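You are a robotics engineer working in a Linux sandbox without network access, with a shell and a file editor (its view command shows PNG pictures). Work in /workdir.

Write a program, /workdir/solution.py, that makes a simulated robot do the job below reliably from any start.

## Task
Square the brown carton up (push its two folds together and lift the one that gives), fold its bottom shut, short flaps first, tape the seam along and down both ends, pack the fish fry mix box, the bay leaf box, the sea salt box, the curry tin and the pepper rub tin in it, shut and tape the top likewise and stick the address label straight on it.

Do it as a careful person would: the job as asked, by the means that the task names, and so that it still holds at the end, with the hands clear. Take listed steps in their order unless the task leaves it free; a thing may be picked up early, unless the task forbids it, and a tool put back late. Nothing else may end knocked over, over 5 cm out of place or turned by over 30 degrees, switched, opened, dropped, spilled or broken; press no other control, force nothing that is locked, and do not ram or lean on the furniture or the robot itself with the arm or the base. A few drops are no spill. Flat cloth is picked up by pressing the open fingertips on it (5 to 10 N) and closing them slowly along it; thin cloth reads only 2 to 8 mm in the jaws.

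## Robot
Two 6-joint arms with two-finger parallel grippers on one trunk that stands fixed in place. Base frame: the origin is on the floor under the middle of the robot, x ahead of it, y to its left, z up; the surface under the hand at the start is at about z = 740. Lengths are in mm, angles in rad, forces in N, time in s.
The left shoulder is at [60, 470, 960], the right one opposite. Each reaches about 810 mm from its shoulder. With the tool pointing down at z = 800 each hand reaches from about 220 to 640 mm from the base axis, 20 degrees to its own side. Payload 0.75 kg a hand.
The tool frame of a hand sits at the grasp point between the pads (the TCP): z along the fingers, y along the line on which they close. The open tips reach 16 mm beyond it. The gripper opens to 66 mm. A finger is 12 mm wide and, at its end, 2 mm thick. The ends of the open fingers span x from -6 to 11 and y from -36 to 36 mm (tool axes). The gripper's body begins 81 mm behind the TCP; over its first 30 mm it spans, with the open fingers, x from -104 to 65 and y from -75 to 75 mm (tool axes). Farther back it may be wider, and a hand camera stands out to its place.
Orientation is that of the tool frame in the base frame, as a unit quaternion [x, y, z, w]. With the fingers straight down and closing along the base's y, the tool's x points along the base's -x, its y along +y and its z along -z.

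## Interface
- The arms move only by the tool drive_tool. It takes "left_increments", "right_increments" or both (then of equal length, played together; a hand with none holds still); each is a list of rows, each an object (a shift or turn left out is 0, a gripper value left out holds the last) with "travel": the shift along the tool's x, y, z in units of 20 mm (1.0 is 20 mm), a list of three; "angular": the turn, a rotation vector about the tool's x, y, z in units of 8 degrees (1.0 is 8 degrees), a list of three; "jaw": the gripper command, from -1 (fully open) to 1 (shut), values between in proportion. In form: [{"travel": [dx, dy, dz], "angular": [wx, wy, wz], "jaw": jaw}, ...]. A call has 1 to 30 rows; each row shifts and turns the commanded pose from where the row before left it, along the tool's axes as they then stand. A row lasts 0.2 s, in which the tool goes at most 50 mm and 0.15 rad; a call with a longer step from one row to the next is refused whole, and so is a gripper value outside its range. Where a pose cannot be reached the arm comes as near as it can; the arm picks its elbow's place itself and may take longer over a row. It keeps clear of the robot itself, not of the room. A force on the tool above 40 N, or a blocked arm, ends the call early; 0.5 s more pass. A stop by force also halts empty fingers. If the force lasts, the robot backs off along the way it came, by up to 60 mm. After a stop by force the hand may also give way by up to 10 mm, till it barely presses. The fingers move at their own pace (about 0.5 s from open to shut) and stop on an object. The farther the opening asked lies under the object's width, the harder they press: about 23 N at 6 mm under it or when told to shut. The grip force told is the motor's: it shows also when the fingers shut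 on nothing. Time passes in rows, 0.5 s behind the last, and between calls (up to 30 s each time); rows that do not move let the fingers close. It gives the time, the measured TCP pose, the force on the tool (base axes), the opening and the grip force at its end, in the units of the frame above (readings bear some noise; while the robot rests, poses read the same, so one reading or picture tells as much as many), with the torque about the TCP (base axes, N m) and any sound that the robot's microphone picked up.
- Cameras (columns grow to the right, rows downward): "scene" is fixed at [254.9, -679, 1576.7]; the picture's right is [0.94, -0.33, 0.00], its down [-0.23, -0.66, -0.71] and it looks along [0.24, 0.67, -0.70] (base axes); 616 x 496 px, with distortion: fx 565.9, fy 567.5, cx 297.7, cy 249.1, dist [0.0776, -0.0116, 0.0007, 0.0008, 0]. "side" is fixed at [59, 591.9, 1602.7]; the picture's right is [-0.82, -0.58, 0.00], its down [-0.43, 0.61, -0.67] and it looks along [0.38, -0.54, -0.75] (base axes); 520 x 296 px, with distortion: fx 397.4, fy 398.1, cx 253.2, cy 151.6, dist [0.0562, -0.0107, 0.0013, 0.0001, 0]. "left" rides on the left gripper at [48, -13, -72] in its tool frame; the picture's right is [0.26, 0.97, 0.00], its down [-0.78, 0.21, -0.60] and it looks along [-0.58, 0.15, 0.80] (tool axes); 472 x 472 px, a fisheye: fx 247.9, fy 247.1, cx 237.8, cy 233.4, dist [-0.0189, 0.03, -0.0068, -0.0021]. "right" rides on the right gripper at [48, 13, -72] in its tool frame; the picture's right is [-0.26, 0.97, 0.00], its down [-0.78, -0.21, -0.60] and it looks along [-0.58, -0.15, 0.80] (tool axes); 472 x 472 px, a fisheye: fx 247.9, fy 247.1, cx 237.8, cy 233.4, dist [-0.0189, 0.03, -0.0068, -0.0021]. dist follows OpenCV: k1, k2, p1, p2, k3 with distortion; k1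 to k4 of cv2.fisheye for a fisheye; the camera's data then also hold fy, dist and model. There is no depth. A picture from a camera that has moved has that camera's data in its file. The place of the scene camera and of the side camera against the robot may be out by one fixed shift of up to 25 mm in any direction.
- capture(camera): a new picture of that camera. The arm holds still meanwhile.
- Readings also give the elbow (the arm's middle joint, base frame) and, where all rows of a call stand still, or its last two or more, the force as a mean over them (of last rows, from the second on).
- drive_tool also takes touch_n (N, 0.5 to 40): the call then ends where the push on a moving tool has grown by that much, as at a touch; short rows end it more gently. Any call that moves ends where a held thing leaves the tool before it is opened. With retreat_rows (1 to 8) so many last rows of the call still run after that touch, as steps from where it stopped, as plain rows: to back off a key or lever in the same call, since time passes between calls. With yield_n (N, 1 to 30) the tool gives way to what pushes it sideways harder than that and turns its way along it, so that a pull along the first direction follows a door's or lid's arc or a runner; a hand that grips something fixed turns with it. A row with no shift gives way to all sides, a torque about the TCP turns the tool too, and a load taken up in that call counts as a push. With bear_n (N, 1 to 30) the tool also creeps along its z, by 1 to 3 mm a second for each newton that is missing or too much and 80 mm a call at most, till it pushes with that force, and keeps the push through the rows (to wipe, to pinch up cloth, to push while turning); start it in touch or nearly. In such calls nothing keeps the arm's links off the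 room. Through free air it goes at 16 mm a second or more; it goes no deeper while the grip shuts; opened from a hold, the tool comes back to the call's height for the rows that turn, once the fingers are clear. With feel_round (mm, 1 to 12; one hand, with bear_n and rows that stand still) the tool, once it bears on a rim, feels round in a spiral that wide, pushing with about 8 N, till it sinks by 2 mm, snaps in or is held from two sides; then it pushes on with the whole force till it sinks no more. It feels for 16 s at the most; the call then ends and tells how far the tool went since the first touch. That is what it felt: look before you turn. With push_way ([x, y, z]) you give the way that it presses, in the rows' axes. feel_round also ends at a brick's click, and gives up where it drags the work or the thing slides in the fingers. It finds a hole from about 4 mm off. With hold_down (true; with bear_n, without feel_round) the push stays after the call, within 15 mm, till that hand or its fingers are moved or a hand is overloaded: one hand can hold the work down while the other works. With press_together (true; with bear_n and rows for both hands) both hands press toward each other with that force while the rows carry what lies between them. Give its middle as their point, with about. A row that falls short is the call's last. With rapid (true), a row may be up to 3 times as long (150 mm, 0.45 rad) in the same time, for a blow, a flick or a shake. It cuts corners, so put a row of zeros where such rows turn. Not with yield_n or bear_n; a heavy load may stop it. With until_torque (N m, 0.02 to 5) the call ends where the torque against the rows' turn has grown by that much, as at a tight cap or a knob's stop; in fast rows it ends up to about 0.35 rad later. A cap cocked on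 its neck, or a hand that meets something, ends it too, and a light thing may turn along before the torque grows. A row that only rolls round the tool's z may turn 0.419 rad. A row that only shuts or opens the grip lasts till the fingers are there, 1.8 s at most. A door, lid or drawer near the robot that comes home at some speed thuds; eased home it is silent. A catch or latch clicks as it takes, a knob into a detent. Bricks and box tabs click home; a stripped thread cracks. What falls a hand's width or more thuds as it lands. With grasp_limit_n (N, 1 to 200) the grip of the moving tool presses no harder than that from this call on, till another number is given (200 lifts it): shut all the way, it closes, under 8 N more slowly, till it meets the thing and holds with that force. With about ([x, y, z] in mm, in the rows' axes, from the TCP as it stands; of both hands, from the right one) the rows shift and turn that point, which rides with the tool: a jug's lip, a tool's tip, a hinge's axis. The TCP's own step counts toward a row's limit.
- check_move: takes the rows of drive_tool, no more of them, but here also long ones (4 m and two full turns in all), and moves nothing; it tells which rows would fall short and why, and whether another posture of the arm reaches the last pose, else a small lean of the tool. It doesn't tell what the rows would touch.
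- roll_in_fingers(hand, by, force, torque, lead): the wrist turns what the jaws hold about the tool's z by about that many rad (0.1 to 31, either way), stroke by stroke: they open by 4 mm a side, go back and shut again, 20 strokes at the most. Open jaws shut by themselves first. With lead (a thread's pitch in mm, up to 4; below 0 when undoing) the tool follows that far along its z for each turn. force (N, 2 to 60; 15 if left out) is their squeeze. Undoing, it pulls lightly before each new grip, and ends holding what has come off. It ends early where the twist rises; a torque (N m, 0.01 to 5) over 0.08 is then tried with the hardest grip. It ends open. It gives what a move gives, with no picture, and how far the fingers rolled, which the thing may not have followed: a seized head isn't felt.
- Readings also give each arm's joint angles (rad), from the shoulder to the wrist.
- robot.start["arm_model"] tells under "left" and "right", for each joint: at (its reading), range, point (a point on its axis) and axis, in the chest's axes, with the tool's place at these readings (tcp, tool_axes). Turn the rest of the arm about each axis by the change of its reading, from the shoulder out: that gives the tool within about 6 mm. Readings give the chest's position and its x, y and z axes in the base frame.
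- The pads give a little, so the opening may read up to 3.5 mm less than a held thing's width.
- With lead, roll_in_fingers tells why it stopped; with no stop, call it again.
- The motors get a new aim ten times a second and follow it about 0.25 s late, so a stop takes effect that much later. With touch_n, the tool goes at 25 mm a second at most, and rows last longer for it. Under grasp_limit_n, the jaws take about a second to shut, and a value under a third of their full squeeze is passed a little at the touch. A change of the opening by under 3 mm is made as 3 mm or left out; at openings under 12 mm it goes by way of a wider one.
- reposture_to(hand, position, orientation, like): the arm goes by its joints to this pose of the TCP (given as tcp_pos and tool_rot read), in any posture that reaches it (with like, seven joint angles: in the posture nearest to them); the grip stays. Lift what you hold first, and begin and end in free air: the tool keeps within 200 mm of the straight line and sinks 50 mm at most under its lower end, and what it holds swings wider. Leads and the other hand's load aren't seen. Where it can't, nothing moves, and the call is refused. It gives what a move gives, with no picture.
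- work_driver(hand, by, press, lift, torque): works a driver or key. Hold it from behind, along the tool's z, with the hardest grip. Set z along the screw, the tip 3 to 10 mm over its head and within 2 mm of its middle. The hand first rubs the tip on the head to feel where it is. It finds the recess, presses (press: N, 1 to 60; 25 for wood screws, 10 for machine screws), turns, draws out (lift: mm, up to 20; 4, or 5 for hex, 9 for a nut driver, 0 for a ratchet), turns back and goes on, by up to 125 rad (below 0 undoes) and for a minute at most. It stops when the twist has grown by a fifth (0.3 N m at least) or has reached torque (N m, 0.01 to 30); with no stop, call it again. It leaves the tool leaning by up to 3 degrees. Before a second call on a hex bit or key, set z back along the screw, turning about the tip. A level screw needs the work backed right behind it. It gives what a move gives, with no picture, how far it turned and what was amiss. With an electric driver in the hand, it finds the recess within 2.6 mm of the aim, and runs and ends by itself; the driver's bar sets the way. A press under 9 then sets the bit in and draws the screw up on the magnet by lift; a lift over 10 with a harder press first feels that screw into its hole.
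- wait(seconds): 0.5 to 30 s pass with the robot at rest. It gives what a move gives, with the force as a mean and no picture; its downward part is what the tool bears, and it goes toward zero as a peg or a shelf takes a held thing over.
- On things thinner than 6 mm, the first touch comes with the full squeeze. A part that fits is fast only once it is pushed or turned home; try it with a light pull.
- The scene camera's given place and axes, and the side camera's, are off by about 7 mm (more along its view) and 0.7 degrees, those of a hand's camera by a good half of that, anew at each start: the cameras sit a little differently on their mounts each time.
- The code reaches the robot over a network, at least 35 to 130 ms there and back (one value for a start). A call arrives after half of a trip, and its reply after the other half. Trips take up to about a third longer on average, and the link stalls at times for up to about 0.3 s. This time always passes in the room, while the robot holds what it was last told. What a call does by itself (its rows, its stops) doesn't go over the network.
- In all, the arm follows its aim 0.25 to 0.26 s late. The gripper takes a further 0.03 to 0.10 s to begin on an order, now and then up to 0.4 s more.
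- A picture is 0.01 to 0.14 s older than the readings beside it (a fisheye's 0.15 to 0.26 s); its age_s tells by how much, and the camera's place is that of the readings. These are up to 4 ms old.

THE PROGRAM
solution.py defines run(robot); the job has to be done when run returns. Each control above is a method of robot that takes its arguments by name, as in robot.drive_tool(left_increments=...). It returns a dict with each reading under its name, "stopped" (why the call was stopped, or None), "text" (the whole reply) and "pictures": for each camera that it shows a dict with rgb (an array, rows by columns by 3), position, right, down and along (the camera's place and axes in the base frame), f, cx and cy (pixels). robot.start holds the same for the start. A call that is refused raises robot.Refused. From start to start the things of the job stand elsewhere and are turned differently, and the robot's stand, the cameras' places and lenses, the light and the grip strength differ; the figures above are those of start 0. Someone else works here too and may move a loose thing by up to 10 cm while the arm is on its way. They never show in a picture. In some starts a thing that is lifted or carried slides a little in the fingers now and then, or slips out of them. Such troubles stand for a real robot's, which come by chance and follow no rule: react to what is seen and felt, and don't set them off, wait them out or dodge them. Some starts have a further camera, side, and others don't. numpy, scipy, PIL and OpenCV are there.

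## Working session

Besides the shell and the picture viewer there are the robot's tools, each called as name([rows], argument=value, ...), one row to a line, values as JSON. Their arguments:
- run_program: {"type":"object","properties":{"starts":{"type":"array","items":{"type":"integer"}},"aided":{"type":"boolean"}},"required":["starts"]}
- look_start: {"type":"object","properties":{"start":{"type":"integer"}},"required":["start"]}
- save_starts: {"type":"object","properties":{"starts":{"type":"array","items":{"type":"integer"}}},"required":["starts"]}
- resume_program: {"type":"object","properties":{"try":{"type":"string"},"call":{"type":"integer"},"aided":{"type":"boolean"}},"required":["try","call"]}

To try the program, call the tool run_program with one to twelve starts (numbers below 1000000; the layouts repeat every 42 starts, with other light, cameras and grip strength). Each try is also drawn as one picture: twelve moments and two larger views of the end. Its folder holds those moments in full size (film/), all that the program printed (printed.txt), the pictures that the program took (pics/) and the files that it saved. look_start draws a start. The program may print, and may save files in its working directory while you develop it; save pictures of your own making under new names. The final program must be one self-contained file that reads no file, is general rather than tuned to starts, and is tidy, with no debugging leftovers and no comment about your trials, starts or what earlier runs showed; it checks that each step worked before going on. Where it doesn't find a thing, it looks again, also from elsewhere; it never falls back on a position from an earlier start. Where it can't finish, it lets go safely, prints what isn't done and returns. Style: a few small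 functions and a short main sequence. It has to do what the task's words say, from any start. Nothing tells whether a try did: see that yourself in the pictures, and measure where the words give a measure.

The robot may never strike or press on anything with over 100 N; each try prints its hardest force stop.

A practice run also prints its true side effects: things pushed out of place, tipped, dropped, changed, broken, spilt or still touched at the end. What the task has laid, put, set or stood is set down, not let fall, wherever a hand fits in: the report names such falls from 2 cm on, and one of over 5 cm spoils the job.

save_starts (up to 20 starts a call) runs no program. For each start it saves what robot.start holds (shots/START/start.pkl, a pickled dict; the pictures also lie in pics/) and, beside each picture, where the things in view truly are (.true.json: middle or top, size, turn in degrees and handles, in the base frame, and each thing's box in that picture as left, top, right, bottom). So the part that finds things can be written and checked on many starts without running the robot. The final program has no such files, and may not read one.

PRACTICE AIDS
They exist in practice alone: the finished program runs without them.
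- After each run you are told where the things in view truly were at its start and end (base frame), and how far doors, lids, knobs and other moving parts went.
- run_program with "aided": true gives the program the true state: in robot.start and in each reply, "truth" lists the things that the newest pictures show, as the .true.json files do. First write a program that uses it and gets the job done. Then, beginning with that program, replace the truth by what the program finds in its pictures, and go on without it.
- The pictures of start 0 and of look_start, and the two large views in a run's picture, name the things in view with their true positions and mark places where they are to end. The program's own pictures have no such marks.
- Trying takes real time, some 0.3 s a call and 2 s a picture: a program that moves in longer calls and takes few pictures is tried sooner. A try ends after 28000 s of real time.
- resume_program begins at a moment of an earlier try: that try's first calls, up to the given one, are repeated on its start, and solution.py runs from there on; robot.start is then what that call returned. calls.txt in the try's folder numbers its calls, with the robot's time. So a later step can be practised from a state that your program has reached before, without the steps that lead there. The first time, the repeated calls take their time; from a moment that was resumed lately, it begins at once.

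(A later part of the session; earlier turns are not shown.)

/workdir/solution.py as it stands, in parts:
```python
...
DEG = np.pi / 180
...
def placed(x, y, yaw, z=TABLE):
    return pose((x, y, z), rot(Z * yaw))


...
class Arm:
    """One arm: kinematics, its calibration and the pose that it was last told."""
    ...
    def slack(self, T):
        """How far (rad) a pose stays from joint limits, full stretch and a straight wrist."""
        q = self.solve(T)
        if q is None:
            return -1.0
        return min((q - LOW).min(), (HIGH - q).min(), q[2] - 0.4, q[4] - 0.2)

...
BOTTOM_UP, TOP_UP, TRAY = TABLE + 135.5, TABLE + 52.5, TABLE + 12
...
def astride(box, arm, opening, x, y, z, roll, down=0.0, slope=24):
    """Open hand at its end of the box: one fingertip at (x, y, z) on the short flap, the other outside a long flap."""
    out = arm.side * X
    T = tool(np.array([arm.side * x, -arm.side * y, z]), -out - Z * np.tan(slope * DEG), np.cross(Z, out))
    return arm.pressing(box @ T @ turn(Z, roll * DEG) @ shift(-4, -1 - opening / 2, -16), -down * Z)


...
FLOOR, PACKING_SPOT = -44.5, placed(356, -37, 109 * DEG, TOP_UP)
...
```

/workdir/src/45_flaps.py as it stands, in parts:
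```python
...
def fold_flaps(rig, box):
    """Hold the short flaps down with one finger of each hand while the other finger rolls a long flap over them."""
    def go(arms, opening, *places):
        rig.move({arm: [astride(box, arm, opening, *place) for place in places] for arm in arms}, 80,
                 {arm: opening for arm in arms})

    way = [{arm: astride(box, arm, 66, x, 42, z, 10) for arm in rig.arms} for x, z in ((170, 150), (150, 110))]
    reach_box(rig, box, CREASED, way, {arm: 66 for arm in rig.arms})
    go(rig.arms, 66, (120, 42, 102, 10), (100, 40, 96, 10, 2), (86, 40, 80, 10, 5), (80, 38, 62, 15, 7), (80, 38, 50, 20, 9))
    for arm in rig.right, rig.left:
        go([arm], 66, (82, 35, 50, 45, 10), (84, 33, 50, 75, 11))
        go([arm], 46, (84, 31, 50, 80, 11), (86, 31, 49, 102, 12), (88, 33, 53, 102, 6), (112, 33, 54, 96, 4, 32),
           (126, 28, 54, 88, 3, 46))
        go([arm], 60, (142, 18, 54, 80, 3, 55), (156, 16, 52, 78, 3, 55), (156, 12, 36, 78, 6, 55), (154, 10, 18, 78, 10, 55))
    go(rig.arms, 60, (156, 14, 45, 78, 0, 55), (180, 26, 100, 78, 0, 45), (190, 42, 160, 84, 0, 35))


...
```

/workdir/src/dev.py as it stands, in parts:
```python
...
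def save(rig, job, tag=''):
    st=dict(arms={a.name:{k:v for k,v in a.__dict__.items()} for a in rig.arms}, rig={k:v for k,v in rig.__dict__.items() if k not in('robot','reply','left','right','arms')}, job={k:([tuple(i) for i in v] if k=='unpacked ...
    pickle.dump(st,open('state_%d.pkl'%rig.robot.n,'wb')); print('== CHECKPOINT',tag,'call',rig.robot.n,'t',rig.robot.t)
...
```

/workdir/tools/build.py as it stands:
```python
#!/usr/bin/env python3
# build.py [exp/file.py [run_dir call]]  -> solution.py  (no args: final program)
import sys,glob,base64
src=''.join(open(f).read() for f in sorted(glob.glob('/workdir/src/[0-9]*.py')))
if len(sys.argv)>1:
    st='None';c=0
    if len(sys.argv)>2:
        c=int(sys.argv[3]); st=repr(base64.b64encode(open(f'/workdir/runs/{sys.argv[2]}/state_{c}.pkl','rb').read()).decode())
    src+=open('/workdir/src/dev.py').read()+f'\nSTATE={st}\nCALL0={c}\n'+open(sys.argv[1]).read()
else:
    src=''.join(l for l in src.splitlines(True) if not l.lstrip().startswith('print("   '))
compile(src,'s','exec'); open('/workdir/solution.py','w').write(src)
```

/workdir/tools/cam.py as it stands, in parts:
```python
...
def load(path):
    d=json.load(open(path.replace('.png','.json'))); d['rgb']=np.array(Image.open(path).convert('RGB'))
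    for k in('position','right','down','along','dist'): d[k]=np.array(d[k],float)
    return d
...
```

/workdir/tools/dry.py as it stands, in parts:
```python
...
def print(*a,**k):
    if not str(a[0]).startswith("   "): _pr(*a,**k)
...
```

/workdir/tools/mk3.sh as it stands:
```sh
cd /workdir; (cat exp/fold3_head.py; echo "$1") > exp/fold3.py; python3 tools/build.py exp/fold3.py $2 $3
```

```bash
cd /workdir && cut -c1-230 $(ls -d runs/*/ | tail -1)out.txt | head -12
```

```text
112 box [-4 -3  1] FBF=30 LBF=90 LTF=-1 RBF=88 l A[88 44 57] B[ 80 108  77] lag[ 2 10 43] F[-9 12 22] r A[82 36 52] B[ 56  56 110] lag[ 0 -6 24] F[-2 -3 18]
  [113] STOPPED stopped in row 12 (right hand): the held thing left the tool; the commanded
115 box [-9 -7  1] FBF=62 LBF=89 RBF=89 l A[90 42 57] B[ 82 105  78] lag[-1 13 44] F[-5  6 18] r A[113  31  49] B[78 32 83] lag[-6  5  1] F[-4  0  2]
116 box [-9 -7  1] FBF=66 LBF=89 RBF=89 l A[90 42 58] B[ 82 105  78] lag[-1 13 44] F[-5  5 19] r A[127  21  49] B[85 30 79] lag[-5  4  3] F[-7  0  4]
117 box [-9 -8  1] FBF=90 LBF=90 RBF=90 l A[90 42 57] B[ 81 105  78] lag[-1 13 44] F[-3  6 18] r A[139  13  16] B[88 26 52] lag[-11  -1  18] F[-2  2 18]
118 box [ -9 -13   1] BBF=37 FBF=90 LBF=90 RBF=90 l A[91 28 54] B[ 65  46 112] lag[-6 10 47] F[ 1  1 22] r A[140  14  16] B[88 26 52] lag[-11  -6  17] F[ 0  3 13]
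119 box [ -8 -11   1] BBF=65 FBF=90 LBF=90 RBF=90 l A[139  26  51] B[105  27  84] lag[4 7 7] F[-6  7  3] r A[140  14  16] B[89 26 52] lag[-11  -4  18] F[-2  1 16]
120 box [ -8 -10   1] BBF=67 FBF=90 LBF=90 RBF=90 l A[153  18  51] B[110  26  81] lag[ 3  7 10] F[-4  5  1] r A[140  13  16] B[89 25 52] lag[-11  -4  18] F[-1  2 17]
121 box [ -8 -11   1] BBF=90 FBF=90 LBF=90 LTF=-1 RBF=90 l A[164   7  20] B[113  19  54] lag[-6  9 34] F[-2  4 18] r A[140  13  16] B[89 25 52] lag[-11  -5  18] F[ 0  2 14]
122 box [-4 -6  4] BBF=47 FBF=50 LBF=87 LTF=-1 RBF=87 l A[190  47 146] B[153  52 196] lag[ -2  -2 -14] F[ 1 -1 -5] r A[181  64 152] B[145  67 202] lag[-1  1 -8] F[ 0  1 -5]
== CHECKPOINT end call 122 t 220.6
   rss 97 cpu 1
```

```bash
cd /workdir && cp src/45_flaps.py src_45_flaps_121.bak && python3 - <<'EOF'
s=open('src/45_flaps.py').read()
a=s.index("    for arm in rig.right, rig.left:\n        go([arm], 66"); b=s.index("    go(rig.arms, 60, (156, 14")
s=s[:a]+'''    for arm, over in (rig.right, 12), (rig.left, 0):  # The box gives way to the first hand, which so reaches farther over.
        go([arm], 66, (82, 35, 50, 45, 10), (84, 33, 50, 75, 11))
        go([arm], 46, (84, 31, 50, 80, 11), (86, 31, 49, 102, 12), (88, 33, 53, 102, 6), (112, 33 - over / 2, 54, 96, 4, 32),
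           (126, 28 - over, 54, 88, 3, 46))
        go([arm], 50, (138, 18 - over, 52, 80, 3, 55))
        go([arm], 60, (152, 14 - over, 42, 78, 4, 55), (156, 12 - over, 32, 78, 6, 55), (154, 10 - over, 18, 78, 10, 55))
'''+s[b:]
open('src/45_flaps.py','w').write(s)
EOF
(timeout 500 python3 tools/dry.py > v/dry.txt 2>&1 &) ; sh tools/mk3.sh "def experiment(rig,job):
    box=placed(418,-100,93*DEG,BOTTOM_UP)
    for a in rig.arms: a.update(rig.robot.start); a.aim=a.read
    tips(rig,box); snap(rig,'left','right'); print([a.opening for a in rig.arms])
    rig.grip({a:66 for a in rig.arms}); tips(rig,box); snap(rig,'left','right')
    _back(rig); tips(rig,box); snap(rig,'scene','left')" 122_start378 113
```

```text
(no output)
```

resume_program(try="121_start378", call=131, aided=true)

```text
start 378: the program ran to its end; ended at 232 s after 11 calls; force stops 0; side effects: parcel gun was pushed out of place; parcel left bottom is still touched; parcel back bottom is still touched; picture: runs/136_start378/film.png
truly, at the start (base frame, mm): brown carton middle [369.0, -12.0, 742.0], turned -65.0 degrees; fish fry mix box middle [595.0, 417.0, 772.0], turned -20.0 degrees; brown carton inside top [329.0, -30.0, 828.0], turned -65.0 degrees; bay leaf box middle [510.0, 344.0, 767.0], turned -20.0 degrees; sea salt box middle [568.0, 217.0, 769.0], turned -20.0 degrees; curry tin middle [607.0, 304.0, 772.0], turned -23.0 degrees; pepper rub tin middle [471.0, 257.0, 772.0], turned -23.0 degrees; address label middle [654.0, -402.0, 815.0], turned -87.0 degrees; seasoning board middle [558.0, 330.0, 746.0], turned -23.0 degrees; brown carton left bottom flap middle [273.0, -17.0, 749.0], turned to 0.0 degrees (shut 90.0, open 0.0); brown carton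 left top flap middle [437.0, 57.0, 749.0], turned to 0.0 degrees (shut 90.0, open 0.0); brown carton front bottom flap middle [284.0, -51.0, 742.0], turned to 0.0 degrees (shut 90.0, open 0.0); brown carton left wall middle [355.0, 20.0, 749.0], turned to 2.0 degrees (shut 90.0, open 0.0); brown carton front top flap middle [455.0, 27.0, 742.0], turned to 0.0 degrees (shut 90.0, open 0.0); brown carton back bottom flap middle [354.0, -205.0, 752.0], turned to 0.0 degrees (shut 90.0, open 0.0); brown carton back wall middle [440.0, -167.0, 752.0], turned to 178.0 degrees (shut 90.0, open 0.0)
truly, at the end (base frame, mm): brown carton middle [378.0, -83.0, 949.0], turned -71.0 degrees; brown carton inside top [459.0, -55.0, 995.0], turned -71.0 degrees; bay leaf box middle [510.0, 344.0, 767.0], turned -20.0 degrees; sea salt box middle [568.0, 217.0, 769.0], turned -20.0 degrees; curry tin middle [607.0, 304.0, 772.0], turned -23.0 degrees; address label middle [654.0, -402.0, 815.0], turned -87.0 degrees; brown carton left bottom flap middle [433.0, 21.0, 1000.0], turned to 87.5 degrees (shut 90.0, open 0.0); brown carton back bottom flap middle [516.0, -32.0, 1037.0], turned to 35.1 degrees (shut 90.0, open 0.0); brown carton left wall middle [418.0, 62.0, 952.0], turned to 91.1 degrees (shut 90.0, open 0.0); brown carton back wall middle [540.0, -22.0, 952.0], turned to 88.9 degrees (shut 90.0, open 0.0); brown carton front bottom flap middle [386.0, -82.0, 1042.0], turned to 12.3 degrees (shut 90.0, open 0.0); brown carton right bottom flap middle [484.0, -128.0, 1001.0], turned to 84.2 degrees (shut 90.0, open 0.0); brown carton right wall middle [500.0, -168.0, 949.0], turned to 91.1 degrees (shut 90.0, open 0.0); brown carton left top flap middle [419.0, 64.0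, 862.0], turned to -0.9 degrees (shut 90.0, open 0.0); brown carton right top flap middle [500.0, -166.0, 859.0], turned to 0.0 degrees (shut 90.0, open 0.0); brown carton front top flap middle [378.0, -82.0, 855.0], turned to -0.8 degrees (shut 90.0, open 0.0)
truly, parts that move: brown carton left bottom flap turns from 90 (shut) to 0 (open) degrees: 0 at the start, 0 to 89.1 on the way, 87.5 at the end; brown carton left top flap turns from 90 (shut) to 0 (open) degrees: 0 at the start, -0.9 to 0 on the way, -0.9 at the end; brown carton front bottom flap turns from 90 (shut) to 0 (open) degrees: 0 at the start, 0 to 57.8 on the way, 12.3 at the end; brown carton left wall turns from 90 (shut) to 0 (open) degrees: 2 at the start, 2 to 92.1 on the way, 91.1 at the end; brown carton front top flap turns from 90 (shut) to 0 (open) degrees: 0 at the start, -7.2 to 0 on the way, -0.8 at the end; brown carton back bottom flap turns from 90 (shut) to 0 (open) degrees: 0 at the start, -0.1 to 42.3 on the way, 35.1 at the end; brown carton back wall turns from 90 (shut) to 0 (open) degrees: 178 at the start, 87.9 to 178 on the way, 88.9 at the end; brown carton right bottom flap turns from 90 (shut) to 0 (open) degrees: 88.8 at the start, 80.2 to 88.8 on the way, 84.2 at the end
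```

```bash
cd /workdir && D=$(ls -d runs/*/ | tail -1); cut -c1-230 ${D}out.txt | head -12; grep -i "fold_flaps" v/dry.txt | cut -c1-200; wc -l v/dry.txt; python3 - $D <<'EOF'
import glob,sys
from PIL import Image
fs=sorted(glob.glob(sys.argv[1]+'pics/*.png'))[-6:]
W=Image.new('RGB',(472*3,472*2))
for k,f in enumerate(fs): W.paste(Image.open(f).convert('RGB').resize((472,472)),(472*(k//2),472*(k%2)))
W.save('/workdir/v/a.png')
EOF
```

```text
113 box [  4 -44  16] BBF=42 FBF=2 FTF=-1 LBF=89 RBF=84 l A[92 53 51] B[ 73  50 100] lag[0 0 0] F[-5  2  0] r A[131 102   7] B[ 80 102  42] lag[0 0 0] F[-2  0  0]
[50.9, 59.5]
116 box [  6 -46  16] BBF=36 FBF=9 FTF=-1 LBF=88 RBF=84 l A[91 52 51] B[ 67  48 114] lag[-1  1  7] F[-4  2  4] r A[134 106   6] B[ 78 105  44] lag[0 0 0] F[0 0 0]
122 box [ 45 -41  16] BBF=35 FBF=12 LBF=88 RBF=84 l A[ 91  52 127] B[ 64  48 189] lag[ -1   0 -15] F[ 3 -1 -6] r A[195 118 158] B[139 117 196] lag[ 1  2 -8] F[ 0  1 -4]
== CHECKPOINT end call 124 t 231.7
   rss 101 cpu 1
min slack {'back_offR': (0.08, 121)}
0 v/dry.txt
```

View /workdir/v/a.png

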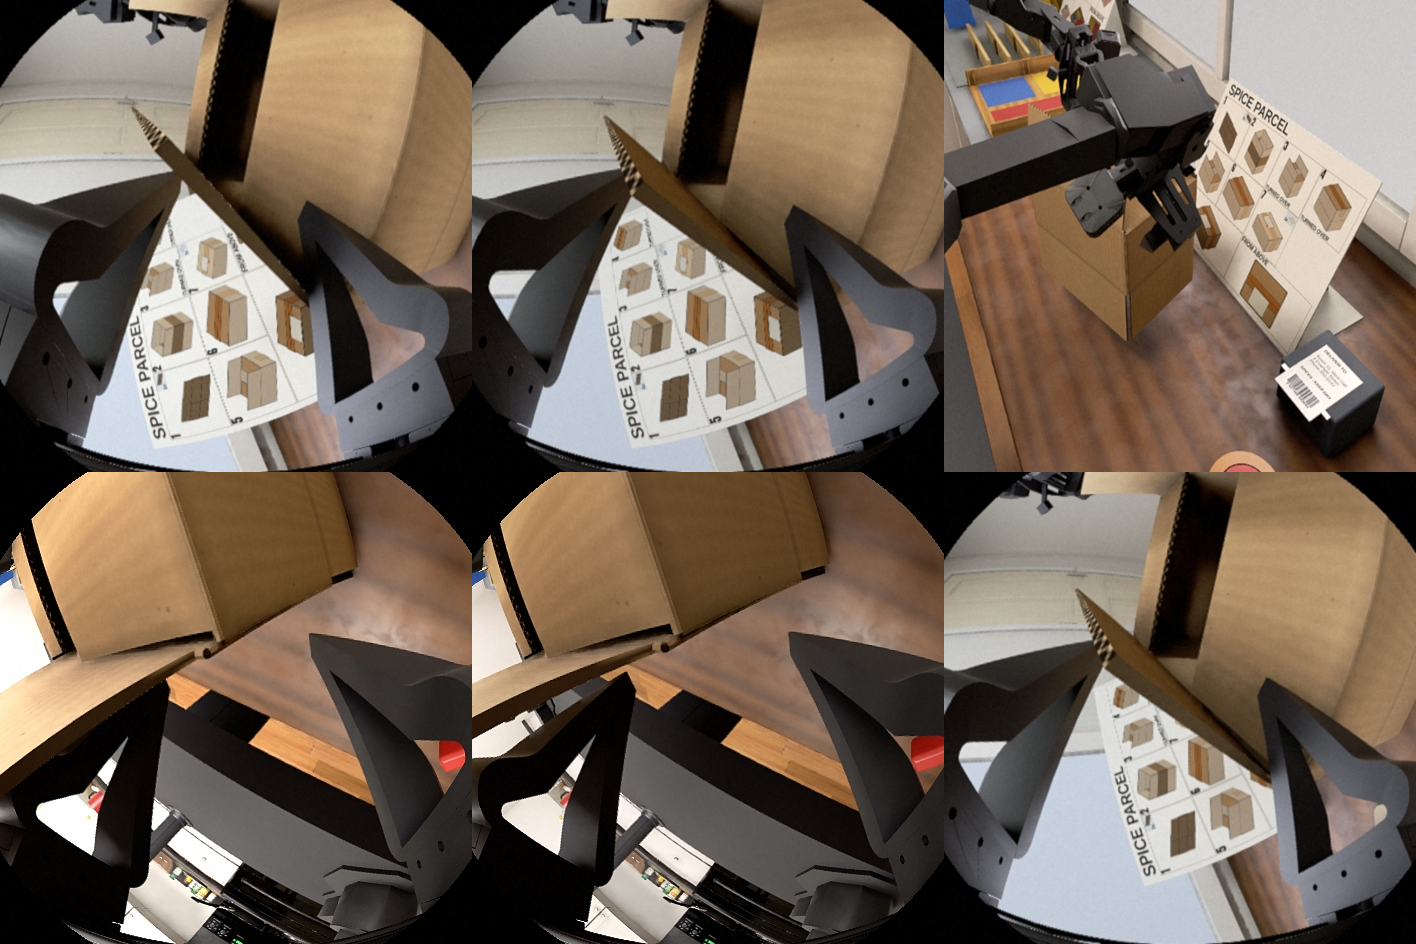

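```bash
cd /workdir && sh tools/mk3.sh "def experiment(rig,job):
    box=placed(418,-100,93*DEG,BOTTOM_UP); L=rig.left
    for a in rig.arms: a.update(rig.robot.start); a.aim=a.read
    tips(rig,box); job.box=box
    rig.move({L:[astride(box,L,66,*p) for p in ((84,20,60,15),)]},80,{L:66}); tips(rig,box)
    _back(rig); tips(rig,box)
    attempt(rig,job,'fold',fold); flaps(rig,'end')" 122_start378 113
```

```text
(no output)
```

resume_program(try="121_start378", call=131, aided=true)

```text
start 378: the program ran to its end; ended at 310 s after 44 calls; force stops 0; side effects: parcel gun was pushed out of place; picture: runs/137_start378/film.png
truly, at the start (base frame, mm): brown carton middle [369.0, -12.0, 742.0], turned -65.0 degrees; fish fry mix box middle [595.0, 417.0, 772.0], turned -20.0 degrees; brown carton inside top [329.0, -30.0, 828.0], turned -65.0 degrees; bay leaf box middle [510.0, 344.0, 767.0], turned -20.0 degrees; sea salt box middle [568.0, 217.0, 769.0], turned -20.0 degrees; curry tin middle [607.0, 304.0, 772.0], turned -23.0 degrees; pepper rub tin middle [471.0, 257.0, 772.0], turned -23.0 degrees; address label middle [654.0, -402.0, 815.0], turned -87.0 degrees; seasoning board middle [558.0, 330.0, 746.0], turned -23.0 degrees; brown carton left bottom flap middle [273.0, -17.0, 749.0], turned to 0.0 degrees (shut 90.0, open 0.0); brown carton left top flap middle [437.0, 57.0, 749.0], turned to 0.0 degrees (shut 90.0, open 0.0); brown carton front bottom flap middle [284.0, -51.0, 742.0], turned to 0.0 degrees (shut 90.0, open 0.0); brown carton left wall middle [355.0, 20.0, 749.0], turned to 2.0 degrees (shut 90.0, open 0.0); brown carton front top flap middle [455.0, 27.0, 742.0], turned to 0.0 degrees (shut 90.0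, open 0.0); brown carton back bottom flap middle [354.0, -205.0, 752.0], turned to 0.0 degrees (shut 90.0, open 0.0); brown carton back wall middle [440.0, -167.0, 752.0], turned to 178.0 degrees (shut 90.0, open 0.0)
truly, at the end (base frame, mm): brown carton middle [332.0, -111.0, 876.0], turned -81.0 degrees; fish fry mix box middle [595.0, 417.0, 772.0], turned -20.0 degrees; bay leaf box middle [510.0, 344.0, 767.0], turned -20.0 degrees; sea salt box middle [568.0, 217.0, 769.0], turned -20.0 degrees; curry tin middle [607.0, 304.0, 772.0], turned -23.0 degrees; pepper rub tin middle [471.0, 257.0, 772.0], turned -23.0 degrees; address label middle [654.0, -402.0, 815.0], turned -87.0 degrees; brown carton left bottom flap middle [406.0, -20.0, 925.0], turned to 87.2 degrees (shut 90.0, open 0.0); brown carton right bottom flap middle [430.0, -175.0, 925.0], turned to 87.2 degrees (shut 90.0, open 0.0); brown carton front bottom flap middle [364.0, -106.0, 955.0], turned to 49.6 degrees (shut 90.0, open 0.0); brown carton left wall middle [399.0, 23.0, 876.0], turned to 89.9 degrees (shut 90.0, open 0.0); brown carton back bottom flap middle [472.0, -89.0, 957.0], turned to 46.9 degrees (shut 90.0, open 0.0); brown carton right wall middle [437.0, -218.0, 876.0], turned to 89.9 degrees (shut 90.0, open 0.0); brown carton back wall middle [504.0, -84.0, 876.0], turned to 90.1 degrees (shut 90.0, open 0.0); brown carton left top flap middle [399.0, 23.0, 787.0], turned to -0.8 degrees (shut 90.0, open 0.0); brown carton right top flap middle [437.0, -218.0, 787.0], turned to 0.0 degrees (shut 90.0, open 0.0)
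truly, parts that move: brown carton left bottom flap turns from 90 (shut) to 0 (open) degrees: 0 at the start, 0 to 90 on the way, 87.2 at the end; brown carton left top flap turns from 90 (shut) to 0 (open) degrees: 0 at the start, -0.9 to 0 on the way, -0.8 at the end; brown carton front bottom flap turns from 90 (shut) to 0 (open) degrees: 0 at the start, 0 to 90.3 on the way, 49.6 at the end; brown carton left wall turns from 90 (shut) to 0 (open) degrees: 2 at the start, 2 to 92.1 on the way, 89.9 at the end; brown carton front top flap turns from 90 (shut) to 0 (open) degrees: 0 at the start, -7.2 to 1.6 on the way, 1.5 at the end; brown carton back bottom flap turns from 90 (shut) to 0 (open) degrees: 0 at the start, -0.1 to 90.3 on the way, 46.9 at the end; brown carton back wall turns from 90 (shut) to 0 (open) degrees: 178 at the start, 87.9 to 178 on the way, 90.1 at the end; brown carton right bottom flap turns from 90 (shut) to 0 (open) degrees: 88.8 at the start, 79.9 to 90.1 on the way, 87.2 at the end
```

```bash
cd /workdir && D=$(ls -d runs/*/ | tail -1); cut -c1-230 ${D}out.txt | head -22; grep -i "fold_flaps" v/dry.txt | cut -c1-200; wc -l v/dry.txt
```

```text
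113 box [  4 -44  16] BBF=42 FBF=2 FTF=-1 LBF=89 RBF=84 l A[92 53 51] B[ 73  50 100] lag[0 0 0] F[-5  2  0] r A[131 102   7] B[ 80 102  42] lag[0 0 0] F[-2  0  0]
114 box [ -5 -48  32] BBF=16 FBF=13 FTF=2 LBF=82 RBF=80 l A[91 30 61] B[50 82 78] lag[4 5 2] F[-8  6  2] r A[ 88 132   7] B[ 39 118  42] lag[0 0 0] F[-1 -1  0]
118 box [ -5 -47  32] BBF=16 FBF=13 FTF=2 LBF=82 RBF=80 l A[120  44 155] B[ 79  96 171] lag[  0   0 -15] F[ 1 -1 -4] r A[108 143 158] B[ 59 129 193] lag[ 0  0 -9] F[ 0  0 -4]
122 box (418 -100 93)->False q[0.24, 0.26, 0.26] C [394.1, -152.8, 876.0] -55.0 90 BBF=16 FBF=13 LBF=82 LW=90 RBF=80
126 box (418 -100 93)->(469 -101 124) q[0.27, 0.44, 0.44] err [ 4  2 -2] C [394.1, -152.8, 876.0] -55.0 90 BBF=16 FBF=13 LBF=82 LW=90 RBF=80
129 box (469 -101 124)->(467 -102 125) q[0.48, 0.47, 0.46] err [2 1 0] C [394.1, -152.8, 876.0] -55.0 90 BBF=16 FBF=13 LBF=82 LW=90 RBF=80
138 box (415 -100 95)->(412 -97 96) q[0.41, 0.44, 0.42] err [0 3 0] C [325.1, -110.8, 876.0] -83.0 90 BBF=14 FBF=13 LBF=80 LW=90 RBF=80
   still the box 0.38 0.38 1
157 box (412 -97 96)->(416 -97 99) q[0.61, 0.61, 0.61] err [0 0 0] C [330.1, -110.8, 876.0] -81.0 90 BBF=47 FBF=50 LBF=87 LW=90 RBF=87
   flaps (87, 87, 48, 48) 0.47
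157 end C [330.1, -110.8, 876.0] -81.0 90 BBF=47 FBF=50 LBF=87 LW=90 RBF=87
== CHECKPOINT end call 157 t 310.0
   rss 187 cpu 10
min slack {'back_offR': (0.08, 117)}
29 v/dry.txt
```

```bash
cd /workdir && python3 - <<'EOF'
s=open('src/45_flaps.py').read()
a=s.index("    for arm, over in (rig.right, 12)"); b=s.index("        go([arm], 50, (138")
s=s[:a]+'''    for arm, over in (rig.right, 12), (rig.left, 0):  # The box gives way to the first hand, so that one reaches farther.
        try:
            go([arm], 66, (82, 35, 50, 45, 10), (84, 33, 50, 75, 11))
            go([arm], 46, (84, 31, 50, 80, 11), (86, 31, 49, 102, 12), (88, 33, 53, 102, 6),
               (112, 33 - over / 2, 54, 96, 4, 32), (126, 28 - over, 54, 88, 3, 46))
        except Failed:
            go([arm], 66, (84, 20, 60, 15))  # Roll back, or the box may hang on the lower finger.
            raise
'''+s[b:]
open('src/45_flaps.py','w').write(s)
EOF
python3 tools/build.py && cp solution.py final_138.py && diff final_121.py solution.py; python3 -m pyflakes solution.py 2>/dev/null; cut -c1-170 v/dry.txt | head -30
```

```text
979,983c979,988
<     for arm in rig.right, rig.left:
<         go([arm], 66, (82, 35, 50, 45, 10), (84, 33, 50, 75, 11))
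<         go([arm], 46, (84, 31, 50, 80, 11), (86, 31, 49, 102, 12), (88, 33, 53, 102, 6), (112, 33, 54, 96, 4, 32),
<            (126, 28, 54, 88, 3, 46))
<         go([arm], 60, (142, 18, 54, 80, 3, 55), (156, 16, 52, 78, 3, 55), (156, 12, 36, 78, 6, 55), (154, 10, 18, 78, 10, 55))
---
>     for arm, over in (rig.right, 12), (rig.left, 0):  # The box gives way to the first hand, so that one reaches farther.
>         try:
>             go([arm], 66, (82, 35, 50, 45, 10), (84, 33, 50, 75, 11))
>             go([arm], 46, (84, 31, 50, 80, 11), (86, 31, 49, 102, 12), (88, 33, 53, 102, 6),
>                (112, 33 - over / 2, 54, 96, 4, 32), (126, 28 - over, 54, 88, 3, 46))
>         except Failed:
>             go([arm], 66, (84, 20, 60, 15))  # Roll back, or the box may hang on the lower finger.
>             raise
>         go([arm], 50, (138, 18 - over, 52, 80, 3, 55))
>         go([arm], 60, (152, 14 - over, 42, 78, 4, 55), (156, 12 - over, 32, 78, 6, 55), (154, 10 - over, 18, 78, 10, 55))
multiprocessing.pool.RemoteTraceback: 
"""
Traceback (most recent call last):
  File "/workdir/tools/dry.py", line 71, in one
    for name,step in STEPS: step(rig,job)
                            ~~~~^^^^^^^^^
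  File "/workdir/src/70_label.py", line 72, in stick_label
    if not job.peeled or all(lying(views, LABEL, box @ ON_BOX) is None for views in looks(rig, box[:3, 3], rig.arms)):
           ^^^^^^^^^^
AttributeError: 'types.SimpleNamespace' object has no attribute 'peeled'
"""

The above exception was the direct cause of the following exception:

Traceback (most recent call last):
  File "/workdir/tools/dry.py", line 75, in <module>
    with mp.get_context('fork').Pool(maxtasksperchild=1) as pool: R=pool.map(one,N,1)
                                                                    ~~~~~~~~^^^^^^^^^
AttributeError: 'types.SimpleNamespace' object has no attribute 'peeled'
```

```bash
cd /workdir && python3 - <<'EOF'
import pickle,itertools
exec(open('solution.py').read())
st=pickle.load(open('shots/0/start.pkl','rb'))
L,R=Arm('left',1,st),Arm('right',-1,st)
spots=[placed(x,-100,95*DEG,BOTTOM_UP) for x in(365,390,415)]+[PACKING_SPOT]
for S in spots:
    out=[]
    for arm,over in (R,12),(L,0):
        new=[(46,(112,33-over/2,54,96,4,32)),(46,(126,28-over,54,88,3,46)),(50,(138,18-over,52,80,3,55)),(60,(152,14-over,42,78,4,55)),(60,(156,12-over,32,78,6,55)),(60,(154,10-over,18,78,10,55)),(66,(84,20,60,15))]
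        old=[(46,(112,33,54,96,4,32)),(46,(126,28,54,88,3,46)),(60,(142,18,54,80,3,55)),(60,(156,16,52,78,3,55)),(60,(156,12,36,78,6,55)),(60,(154,10,18,78,10,55))]
        for W in old,new:
            out.append(round(min(arm.slack(astride(S@placed(dx,dy,a*DEG,0),arm,o,*p)) for o,p in W for dx,dy,a in itertools.product((-15,15),(-15,15),(-6,6))),2))
    print(S[:3,3].round(),'right old/new, left old/new',out)
EOF
cmp solution.py final_138.py && echo ready
```

```text
[ 365. -100.  876.] right old/new, left old/new [np.float64(-0.03), np.float64(-0.0), np.float64(0.25), np.float64(0.25)]
[ 390. -100.  876.] right old/new, left old/new [np.float64(-0.01), np.float64(0.02), np.float64(0.3), np.float64(0.3)]
[ 415. -100.  876.] right old/new, left old/new [np.float64(0.01), np.float64(0.03), np.float64(0.34), np.float64(0.34)]
[356. -37. 792.] right old/new, left old/new [np.float64(0.26), np.float64(0.26), np.float64(-0.06), np.float64(-0.06)]
ready
```

run_program(starts=[431,434,435,437,440,443,445,448,450,452,454,457])

```text
start 431: the program ran to its end; ended at 1022 s after 696 calls; force stops 0; side effects: none; picture: runs/138_start431/film.png
truly, at the start (base frame, mm): brown carton middle [387.0, 24.0, 742.0], turned -77.0 degrees; fish fry mix box middle [451.0, 304.0, 772.0], turned 151.0 degrees; brown carton inside top [344.0, 14.0, 828.0], turned -77.0 degrees; bay leaf box middle [547.0, 362.0, 767.0], turned 151.0 degrees; sea salt box middle [511.0, 497.0, 769.0], turned 151.0 degrees; curry tin middle [458.0, 418.0, 772.0], turned 148.0 degrees; pepper rub tin middle [599.0, 441.0, 772.0], turned 148.0 degrees; address label middle [725.0, -333.0, 815.0], turned -82.0 degrees; brown carton left wall middle [379.0, 59.0, 749.0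], turned to 2.0 degrees (shut 90.0, open 0.0); brown carton left bottom flap middle [292.0, 38.0, 749.0], turned to 0.0 degrees (shut 90.0, open 0.0); brown carton front bottom flap middle [296.0, 3.0, 742.0], turned to 0.0 degrees (shut 90.0, open 0.0); brown carton left top flap middle [467.0, 79.0, 749.0], turned to 0.0 degrees (shut 90.0, open 0.0); brown carton front top flap middle [478.0, 46.0, 742.0], turned to 0.0 degrees (shut 90.0, open 0.0); brown carton back wall middle [426.0, -141.0, 752.0], turned to 178.0 degrees (shut 90.0, open 0.0); brown carton back bottom flap middle [334.0, -162.0, 752.0], turned to 0.0 degrees (shut 90.0, open 0.0); brown carton back top flap middle [517.0, -120.0, 752.0], turned to 0.0 degrees (shut 90.0, open 0.0)
truly, at the end (base frame, mm): brown carton middle [449.0, -41.0, 792.0], turned -40.0 degrees; fish fry mix box middle [409.0, -160.0, 767.0], turned 137.0 degrees; brown carton inside top [393.0, -107.0, 748.0], turned -40.0 degrees; bay leaf box middle [369.0, -32.0, 762.0], turned 142.0 degrees; sea salt box middle [324.0, -80.0, 765.0], turned 135.0 degrees; curry tin middle [434.0, -74.0, 763.0], turned 4.0 degrees; pepper rub tin middle [474.0, -118.0, 767.0], turned 54.0 degrees; address label middle [361.0, -137.0, 845.0], turned 50.0 degrees; brown carton left top flap middle [334.0, -56.0, 839.0], turned to 89.9 degrees (shut 90.0, open 0.0); brown carton left wall middle [301.0, -28.0, 792.0], turned to 89.5 degrees (shut 90.0, open 0.0); brown carton front top flap middle [421.0, -73.0, 843.0], turned to 90.2 degrees (shut 90.0, open 0.0); brown carton back top flap middle [366.0, -141.0, 843.0], turned to 90.0 degrees (shut 90.0, open 0.0); brown carton back wall middle [337.0, -174.0, 792.0], turned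 to 90.5 degrees (shut 90.0, open 0.0); brown carton right top flap middle [453.0, -158.0, 839.0], turned to 89.9 degrees (shut 90.0, open 0.0); brown carton left bottom flap middle [334.0, -56.0, 745.0], turned to 89.7 degrees (shut 90.0, open 0.0); red tape gun middle [436.0, -351.0, 769.0], turned 13.0 degrees
truly, parts that move: brown carton left wall turns from 90 (shut) to 0 (open) degrees: 2 at the start, 2 to 134.7 on the way, 89.5 at the end; brown carton left bottom flap turns from 90 (shut) to 0 (open) degrees: 0 at the start, 0 to 90 on the way, 89.7 at the end; brown carton front bottom flap turns from 90 (shut) to 0 (open) degrees: 0 at the start, 0 to 90.3 on the way, 90 at the end; brown carton left top flap turns from 90 (shut) to 0 (open) degrees: 0 at the start, 0 to 90 on the way, 89.9 at the end; brown carton front top flap turns from 90 (shut) to 0 (open) degrees: 0 at the start, -3.7 to 90.3 on the way, 90.2 at the end; brown carton back wall turns from 90 (shut) to 0 (open) degrees: 178 at the start, 45.3 to 178 on the way, 90.5 at the end; brown carton back bottom flap turns from 90 (shut) to 0 (open) degrees: 0 at the start, 0 to 90.3 on the way, 90 at the end; brown carton back top flap turns from 90 (shut) to 0 (open) degrees: 0 at the start, -0.3 to 90.3 on the way, 90 at the end
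The carton is packed, taped and labelled.

start 434: the program ran to its end; ended at 1073 s after 704 calls; force stops 0; side effects: none; picture: runs/138_start434/film.png
truly, at the start (base frame, mm): brown carton middle [419.0, -30.0, 742.0], turned -87.0 degrees; fish fry mix box middle [323.0, 385.0, 772.0], turned 75.0 degrees; brown carton inside top [374.0, -33.0, 828.0], turned -87.0 degrees; bay leaf box middle [402.0, 306.0, 767.0], turned 75.0 degrees; sea salt box middle [525.0, 374.0, 769.0], turned 75.0 degrees; curry tin middle [435.0, 406.0, 772.0], turned 72.0 degrees; pepper rub tin middle [491.0, 274.0, 772.0], turned 72.0 degrees; address label middle [639.0, -380.0, 815.0], turned -90.0 degrees; seasoning board middle [413.0, 355.0, 746.0], turned 72.0 degrees; brown carton left bottom flap middle [327.0, 0.0, 749.0], turned to 0.0 degrees (shut 90.0, open 0.0); brown carton front bottom flap middle [325.0, -35.0, 742.0], turned to 0.0 degrees (shut 90.0, open 0.0); brown carton left wall middle [417.0, 5.0, 749.0], turned to 2.0 degrees (shut 90.0, open 0.0); brown carton back bottom flap middle [333.0, -205.0, 752.0], turned to 0.0 degrees (shut 90.0, open 0.0); brown carton back wall middle [427.0, -200.0, 752.0], turned to 178.0 degrees (shut 90.0, open 0.0); brown carton left top flap middle [507.0, 9.0, 749.0], turned to 0.0 degrees (shut 90.0, open 0.0); brown carton front top flap middle [513.0, -26.0, 742.0], turned to 0.0 degrees (shut 90.0, open 0.0)
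truly, at the end (base frame, mm): brown carton middle [453.0, -37.0, 792.0], turned -41.0 degrees; fish fry mix box middle [410.0, -153.0, 767.0], turned -41.0 degrees; brown carton inside top [396.0, -103.0, 748.0], turned -41.0 degrees; bay leaf box middle [379.0, -25.0, 762.0], turned 137.0 degrees; sea salt box middle [329.0, -79.0, 765.0], turned -40.0 degrees; curry tin middle [440.0, -74.0, 765.0], turned -74.0 degrees; pepper rub tin middle [483.0, -118.0, 767.0], turned -14.0 degrees; address label middle [365.0, -130.0, 845.0], turned 49.0 degrees; brown carton left top flap middle [337.0, -51.0, 839.0], turned to 89.9 degrees (shut 90.0, open 0.0); brown carton left wall middle [304.0, -23.0, 792.0], turned to 89.8 degrees (shut 90.0, open 0.0); brown carton front top flap middle [425.0, -70.0, 843.0], turned to 90.2 degrees (shut 90.0, open 0.0); brown carton back top flap middle [368.0, -136.0, 843.0], turned to 90.0 degrees (shut 90.0, open 0.0); brown carton back wall middle [340.0, -169.0, 792.0], turned to 90.2 degrees (shut 90.0, open 0.0); brown carton right top flap middle [456.0, -155.0, 839.0], turned to 89.9 degrees (shut 90.0, open 0.0); red tape gun middle [407.0, -394.0, 769.0], turned -1.0 degrees; brown carton left bottom flap middle [337.0, -51.0, 745.0], turned to 89.7 degrees (shut 90.0, open 0.0)
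truly, parts that move: brown carton left bottom flap turns from 90 (shut) to 0 (open) degrees: 0 at the start, 0 to 90 on the way, 89.7 at the end; brown carton front bottom flap turns from 90 (shut) to 0 (open) degrees: 0 at the start, 0 to 90.3 on the way, 90 at the end; brown carton left wall turns from 90 (shut) to 0 (open) degrees: 2 at the start, 2 to 135 on the way, 89.8 at the end; brown carton back bottom flap turns from 90 (shut) to 0 (open) degrees: 0 at the start, 0 to 90.3 on the way, 90 at the end; brown carton back wall turns from 90 (shut) to 0 (open) degrees: 178 at the start, 45 to 178 on the way, 90.2 at the end; brown carton left top flap turns from 90 (shut) to 0 (open) degrees: 0 at the start, -0.4 to 90 on the way, 89.9 at the end; brown carton front top flap turns from 90 (shut) to 0 (open) degrees: 0 at the start, -3.7 to 90.3 on the way, 90.2 at the end; brown carton back top flap turns from 90 (shut) to 0 (open) degrees: 0 at the start, -0.8 to 90.3 on the way, 90 at the end
Trouble in packing item 5: stopped in row 6 (left hand): the held thing left the tool; the commanded pose is now the measured one
The carton is packed, taped and labelled.

start 435: the program ran to its end; ended at 1033 s after 690 calls; force stops 0; side effects: none; picture: runs/138_start435/film.png
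truly, at the start (base frame, mm): brown carton middle [341.0, -77.0, 742.0], turned -90.0 degrees; fish fry mix box middle [461.0, 379.0, 772.0], turned -32.0 degrees; brown carton inside top [297.0, -77.0, 828.0], turned -90.0 degrees; bay leaf box middle [363.0, 326.0, 767.0], turned -32.0 degrees; sea salt box middle [392.0, 189.0, 769.0], turned -32.0 degrees; curry tin middle [449.0, 266.0, 772.0], turned -35.0 degrees; pepper rub tin middle [307.0, 250.0, 772.0], turned -35.0 degrees; address label middle [587.0, -461.0, 815.0], turned -91.0 degrees; brown carton left bottom flap middle [251.0, -42.0, 749.0], turned to 0.0 degrees (shut 90.0, open 0.0); brown carton left wall middle [341.0, -41.0, 749.0], turned to 2.0 degrees (shut 90.0, open 0.0); brown carton front bottom flap middle [247.0, -77.0, 742.0], turned to 0.0 degrees (shut 90.0, open 0.0); brown carton left top flap middle [431.0, -41.0, 749.0], turned to 0.0 degrees (shut 90.0, open 0.0); seasoning board middle [407.0, 302.0, 746.0], turned -35.0 degrees; brown carton front top flap middle [435.0, -76.0, 742.0], turned to 0.0 degrees (shut 90.0, open 0.0); brown carton back bottom flap middle [248.0, -247.0, 752.0], turned to 0.0 degrees (shut 90.0, open 0.0); brown carton back wall middle [342.0, -246.0, 752.0], turned to 178.0 degrees (shut 90.0, open 0.0)
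truly, at the end (base frame, mm): brown carton middle [452.0, -29.0, 792.0], turned -41.0 degrees; fish fry mix box middle [411.0, -144.0, 767.0], turned -38.0 degrees; brown carton inside top [396.0, -95.0, 748.0], turned -41.0 degrees; bay leaf box middle [375.0, -19.0, 762.0], turned -42.0 degrees; sea salt box middle [330.0, -76.0, 765.0], turned 139.0 degrees; curry tin middle [483.0, -114.0, 767.0], turned -104.0 degrees; pepper rub tin middle [437.0, -67.0, 765.0], turned -150.0 degrees; address label middle [368.0, -125.0, 845.0], turned 50.0 degrees; brown carton left top flap middle [337.0, -44.0, 839.0], turned to 89.9 degrees (shut 90.0, open 0.0); brown carton left wall middle [304.0, -16.0, 792.0], turned to 89.5 degrees (shut 90.0, open 0.0); brown carton front top flap middle [424.0, -62.0, 843.0], turned to 90.2 degrees (shut 90.0, open 0.0); brown carton back top flap middle [368.0, -129.0, 843.0], turned to 90.1 degrees (shut 90.0, open 0.0); brown carton back wall middle [340.0, -162.0, 792.0], turned to 90.5 degrees (shut 90.0, open 0.0); brown carton right top flap middle [456.0, -147.0, 839.0], turned to 89.9 degrees (shut 90.0, open 0.0); red tape gun middle [347.0, -440.0, 769.0], turned 17.0 degrees; brown carton left bottom flap middle [337.0, -44.0, 745.0], turned to 89.7 degrees (shut 90.0, open 0.0)
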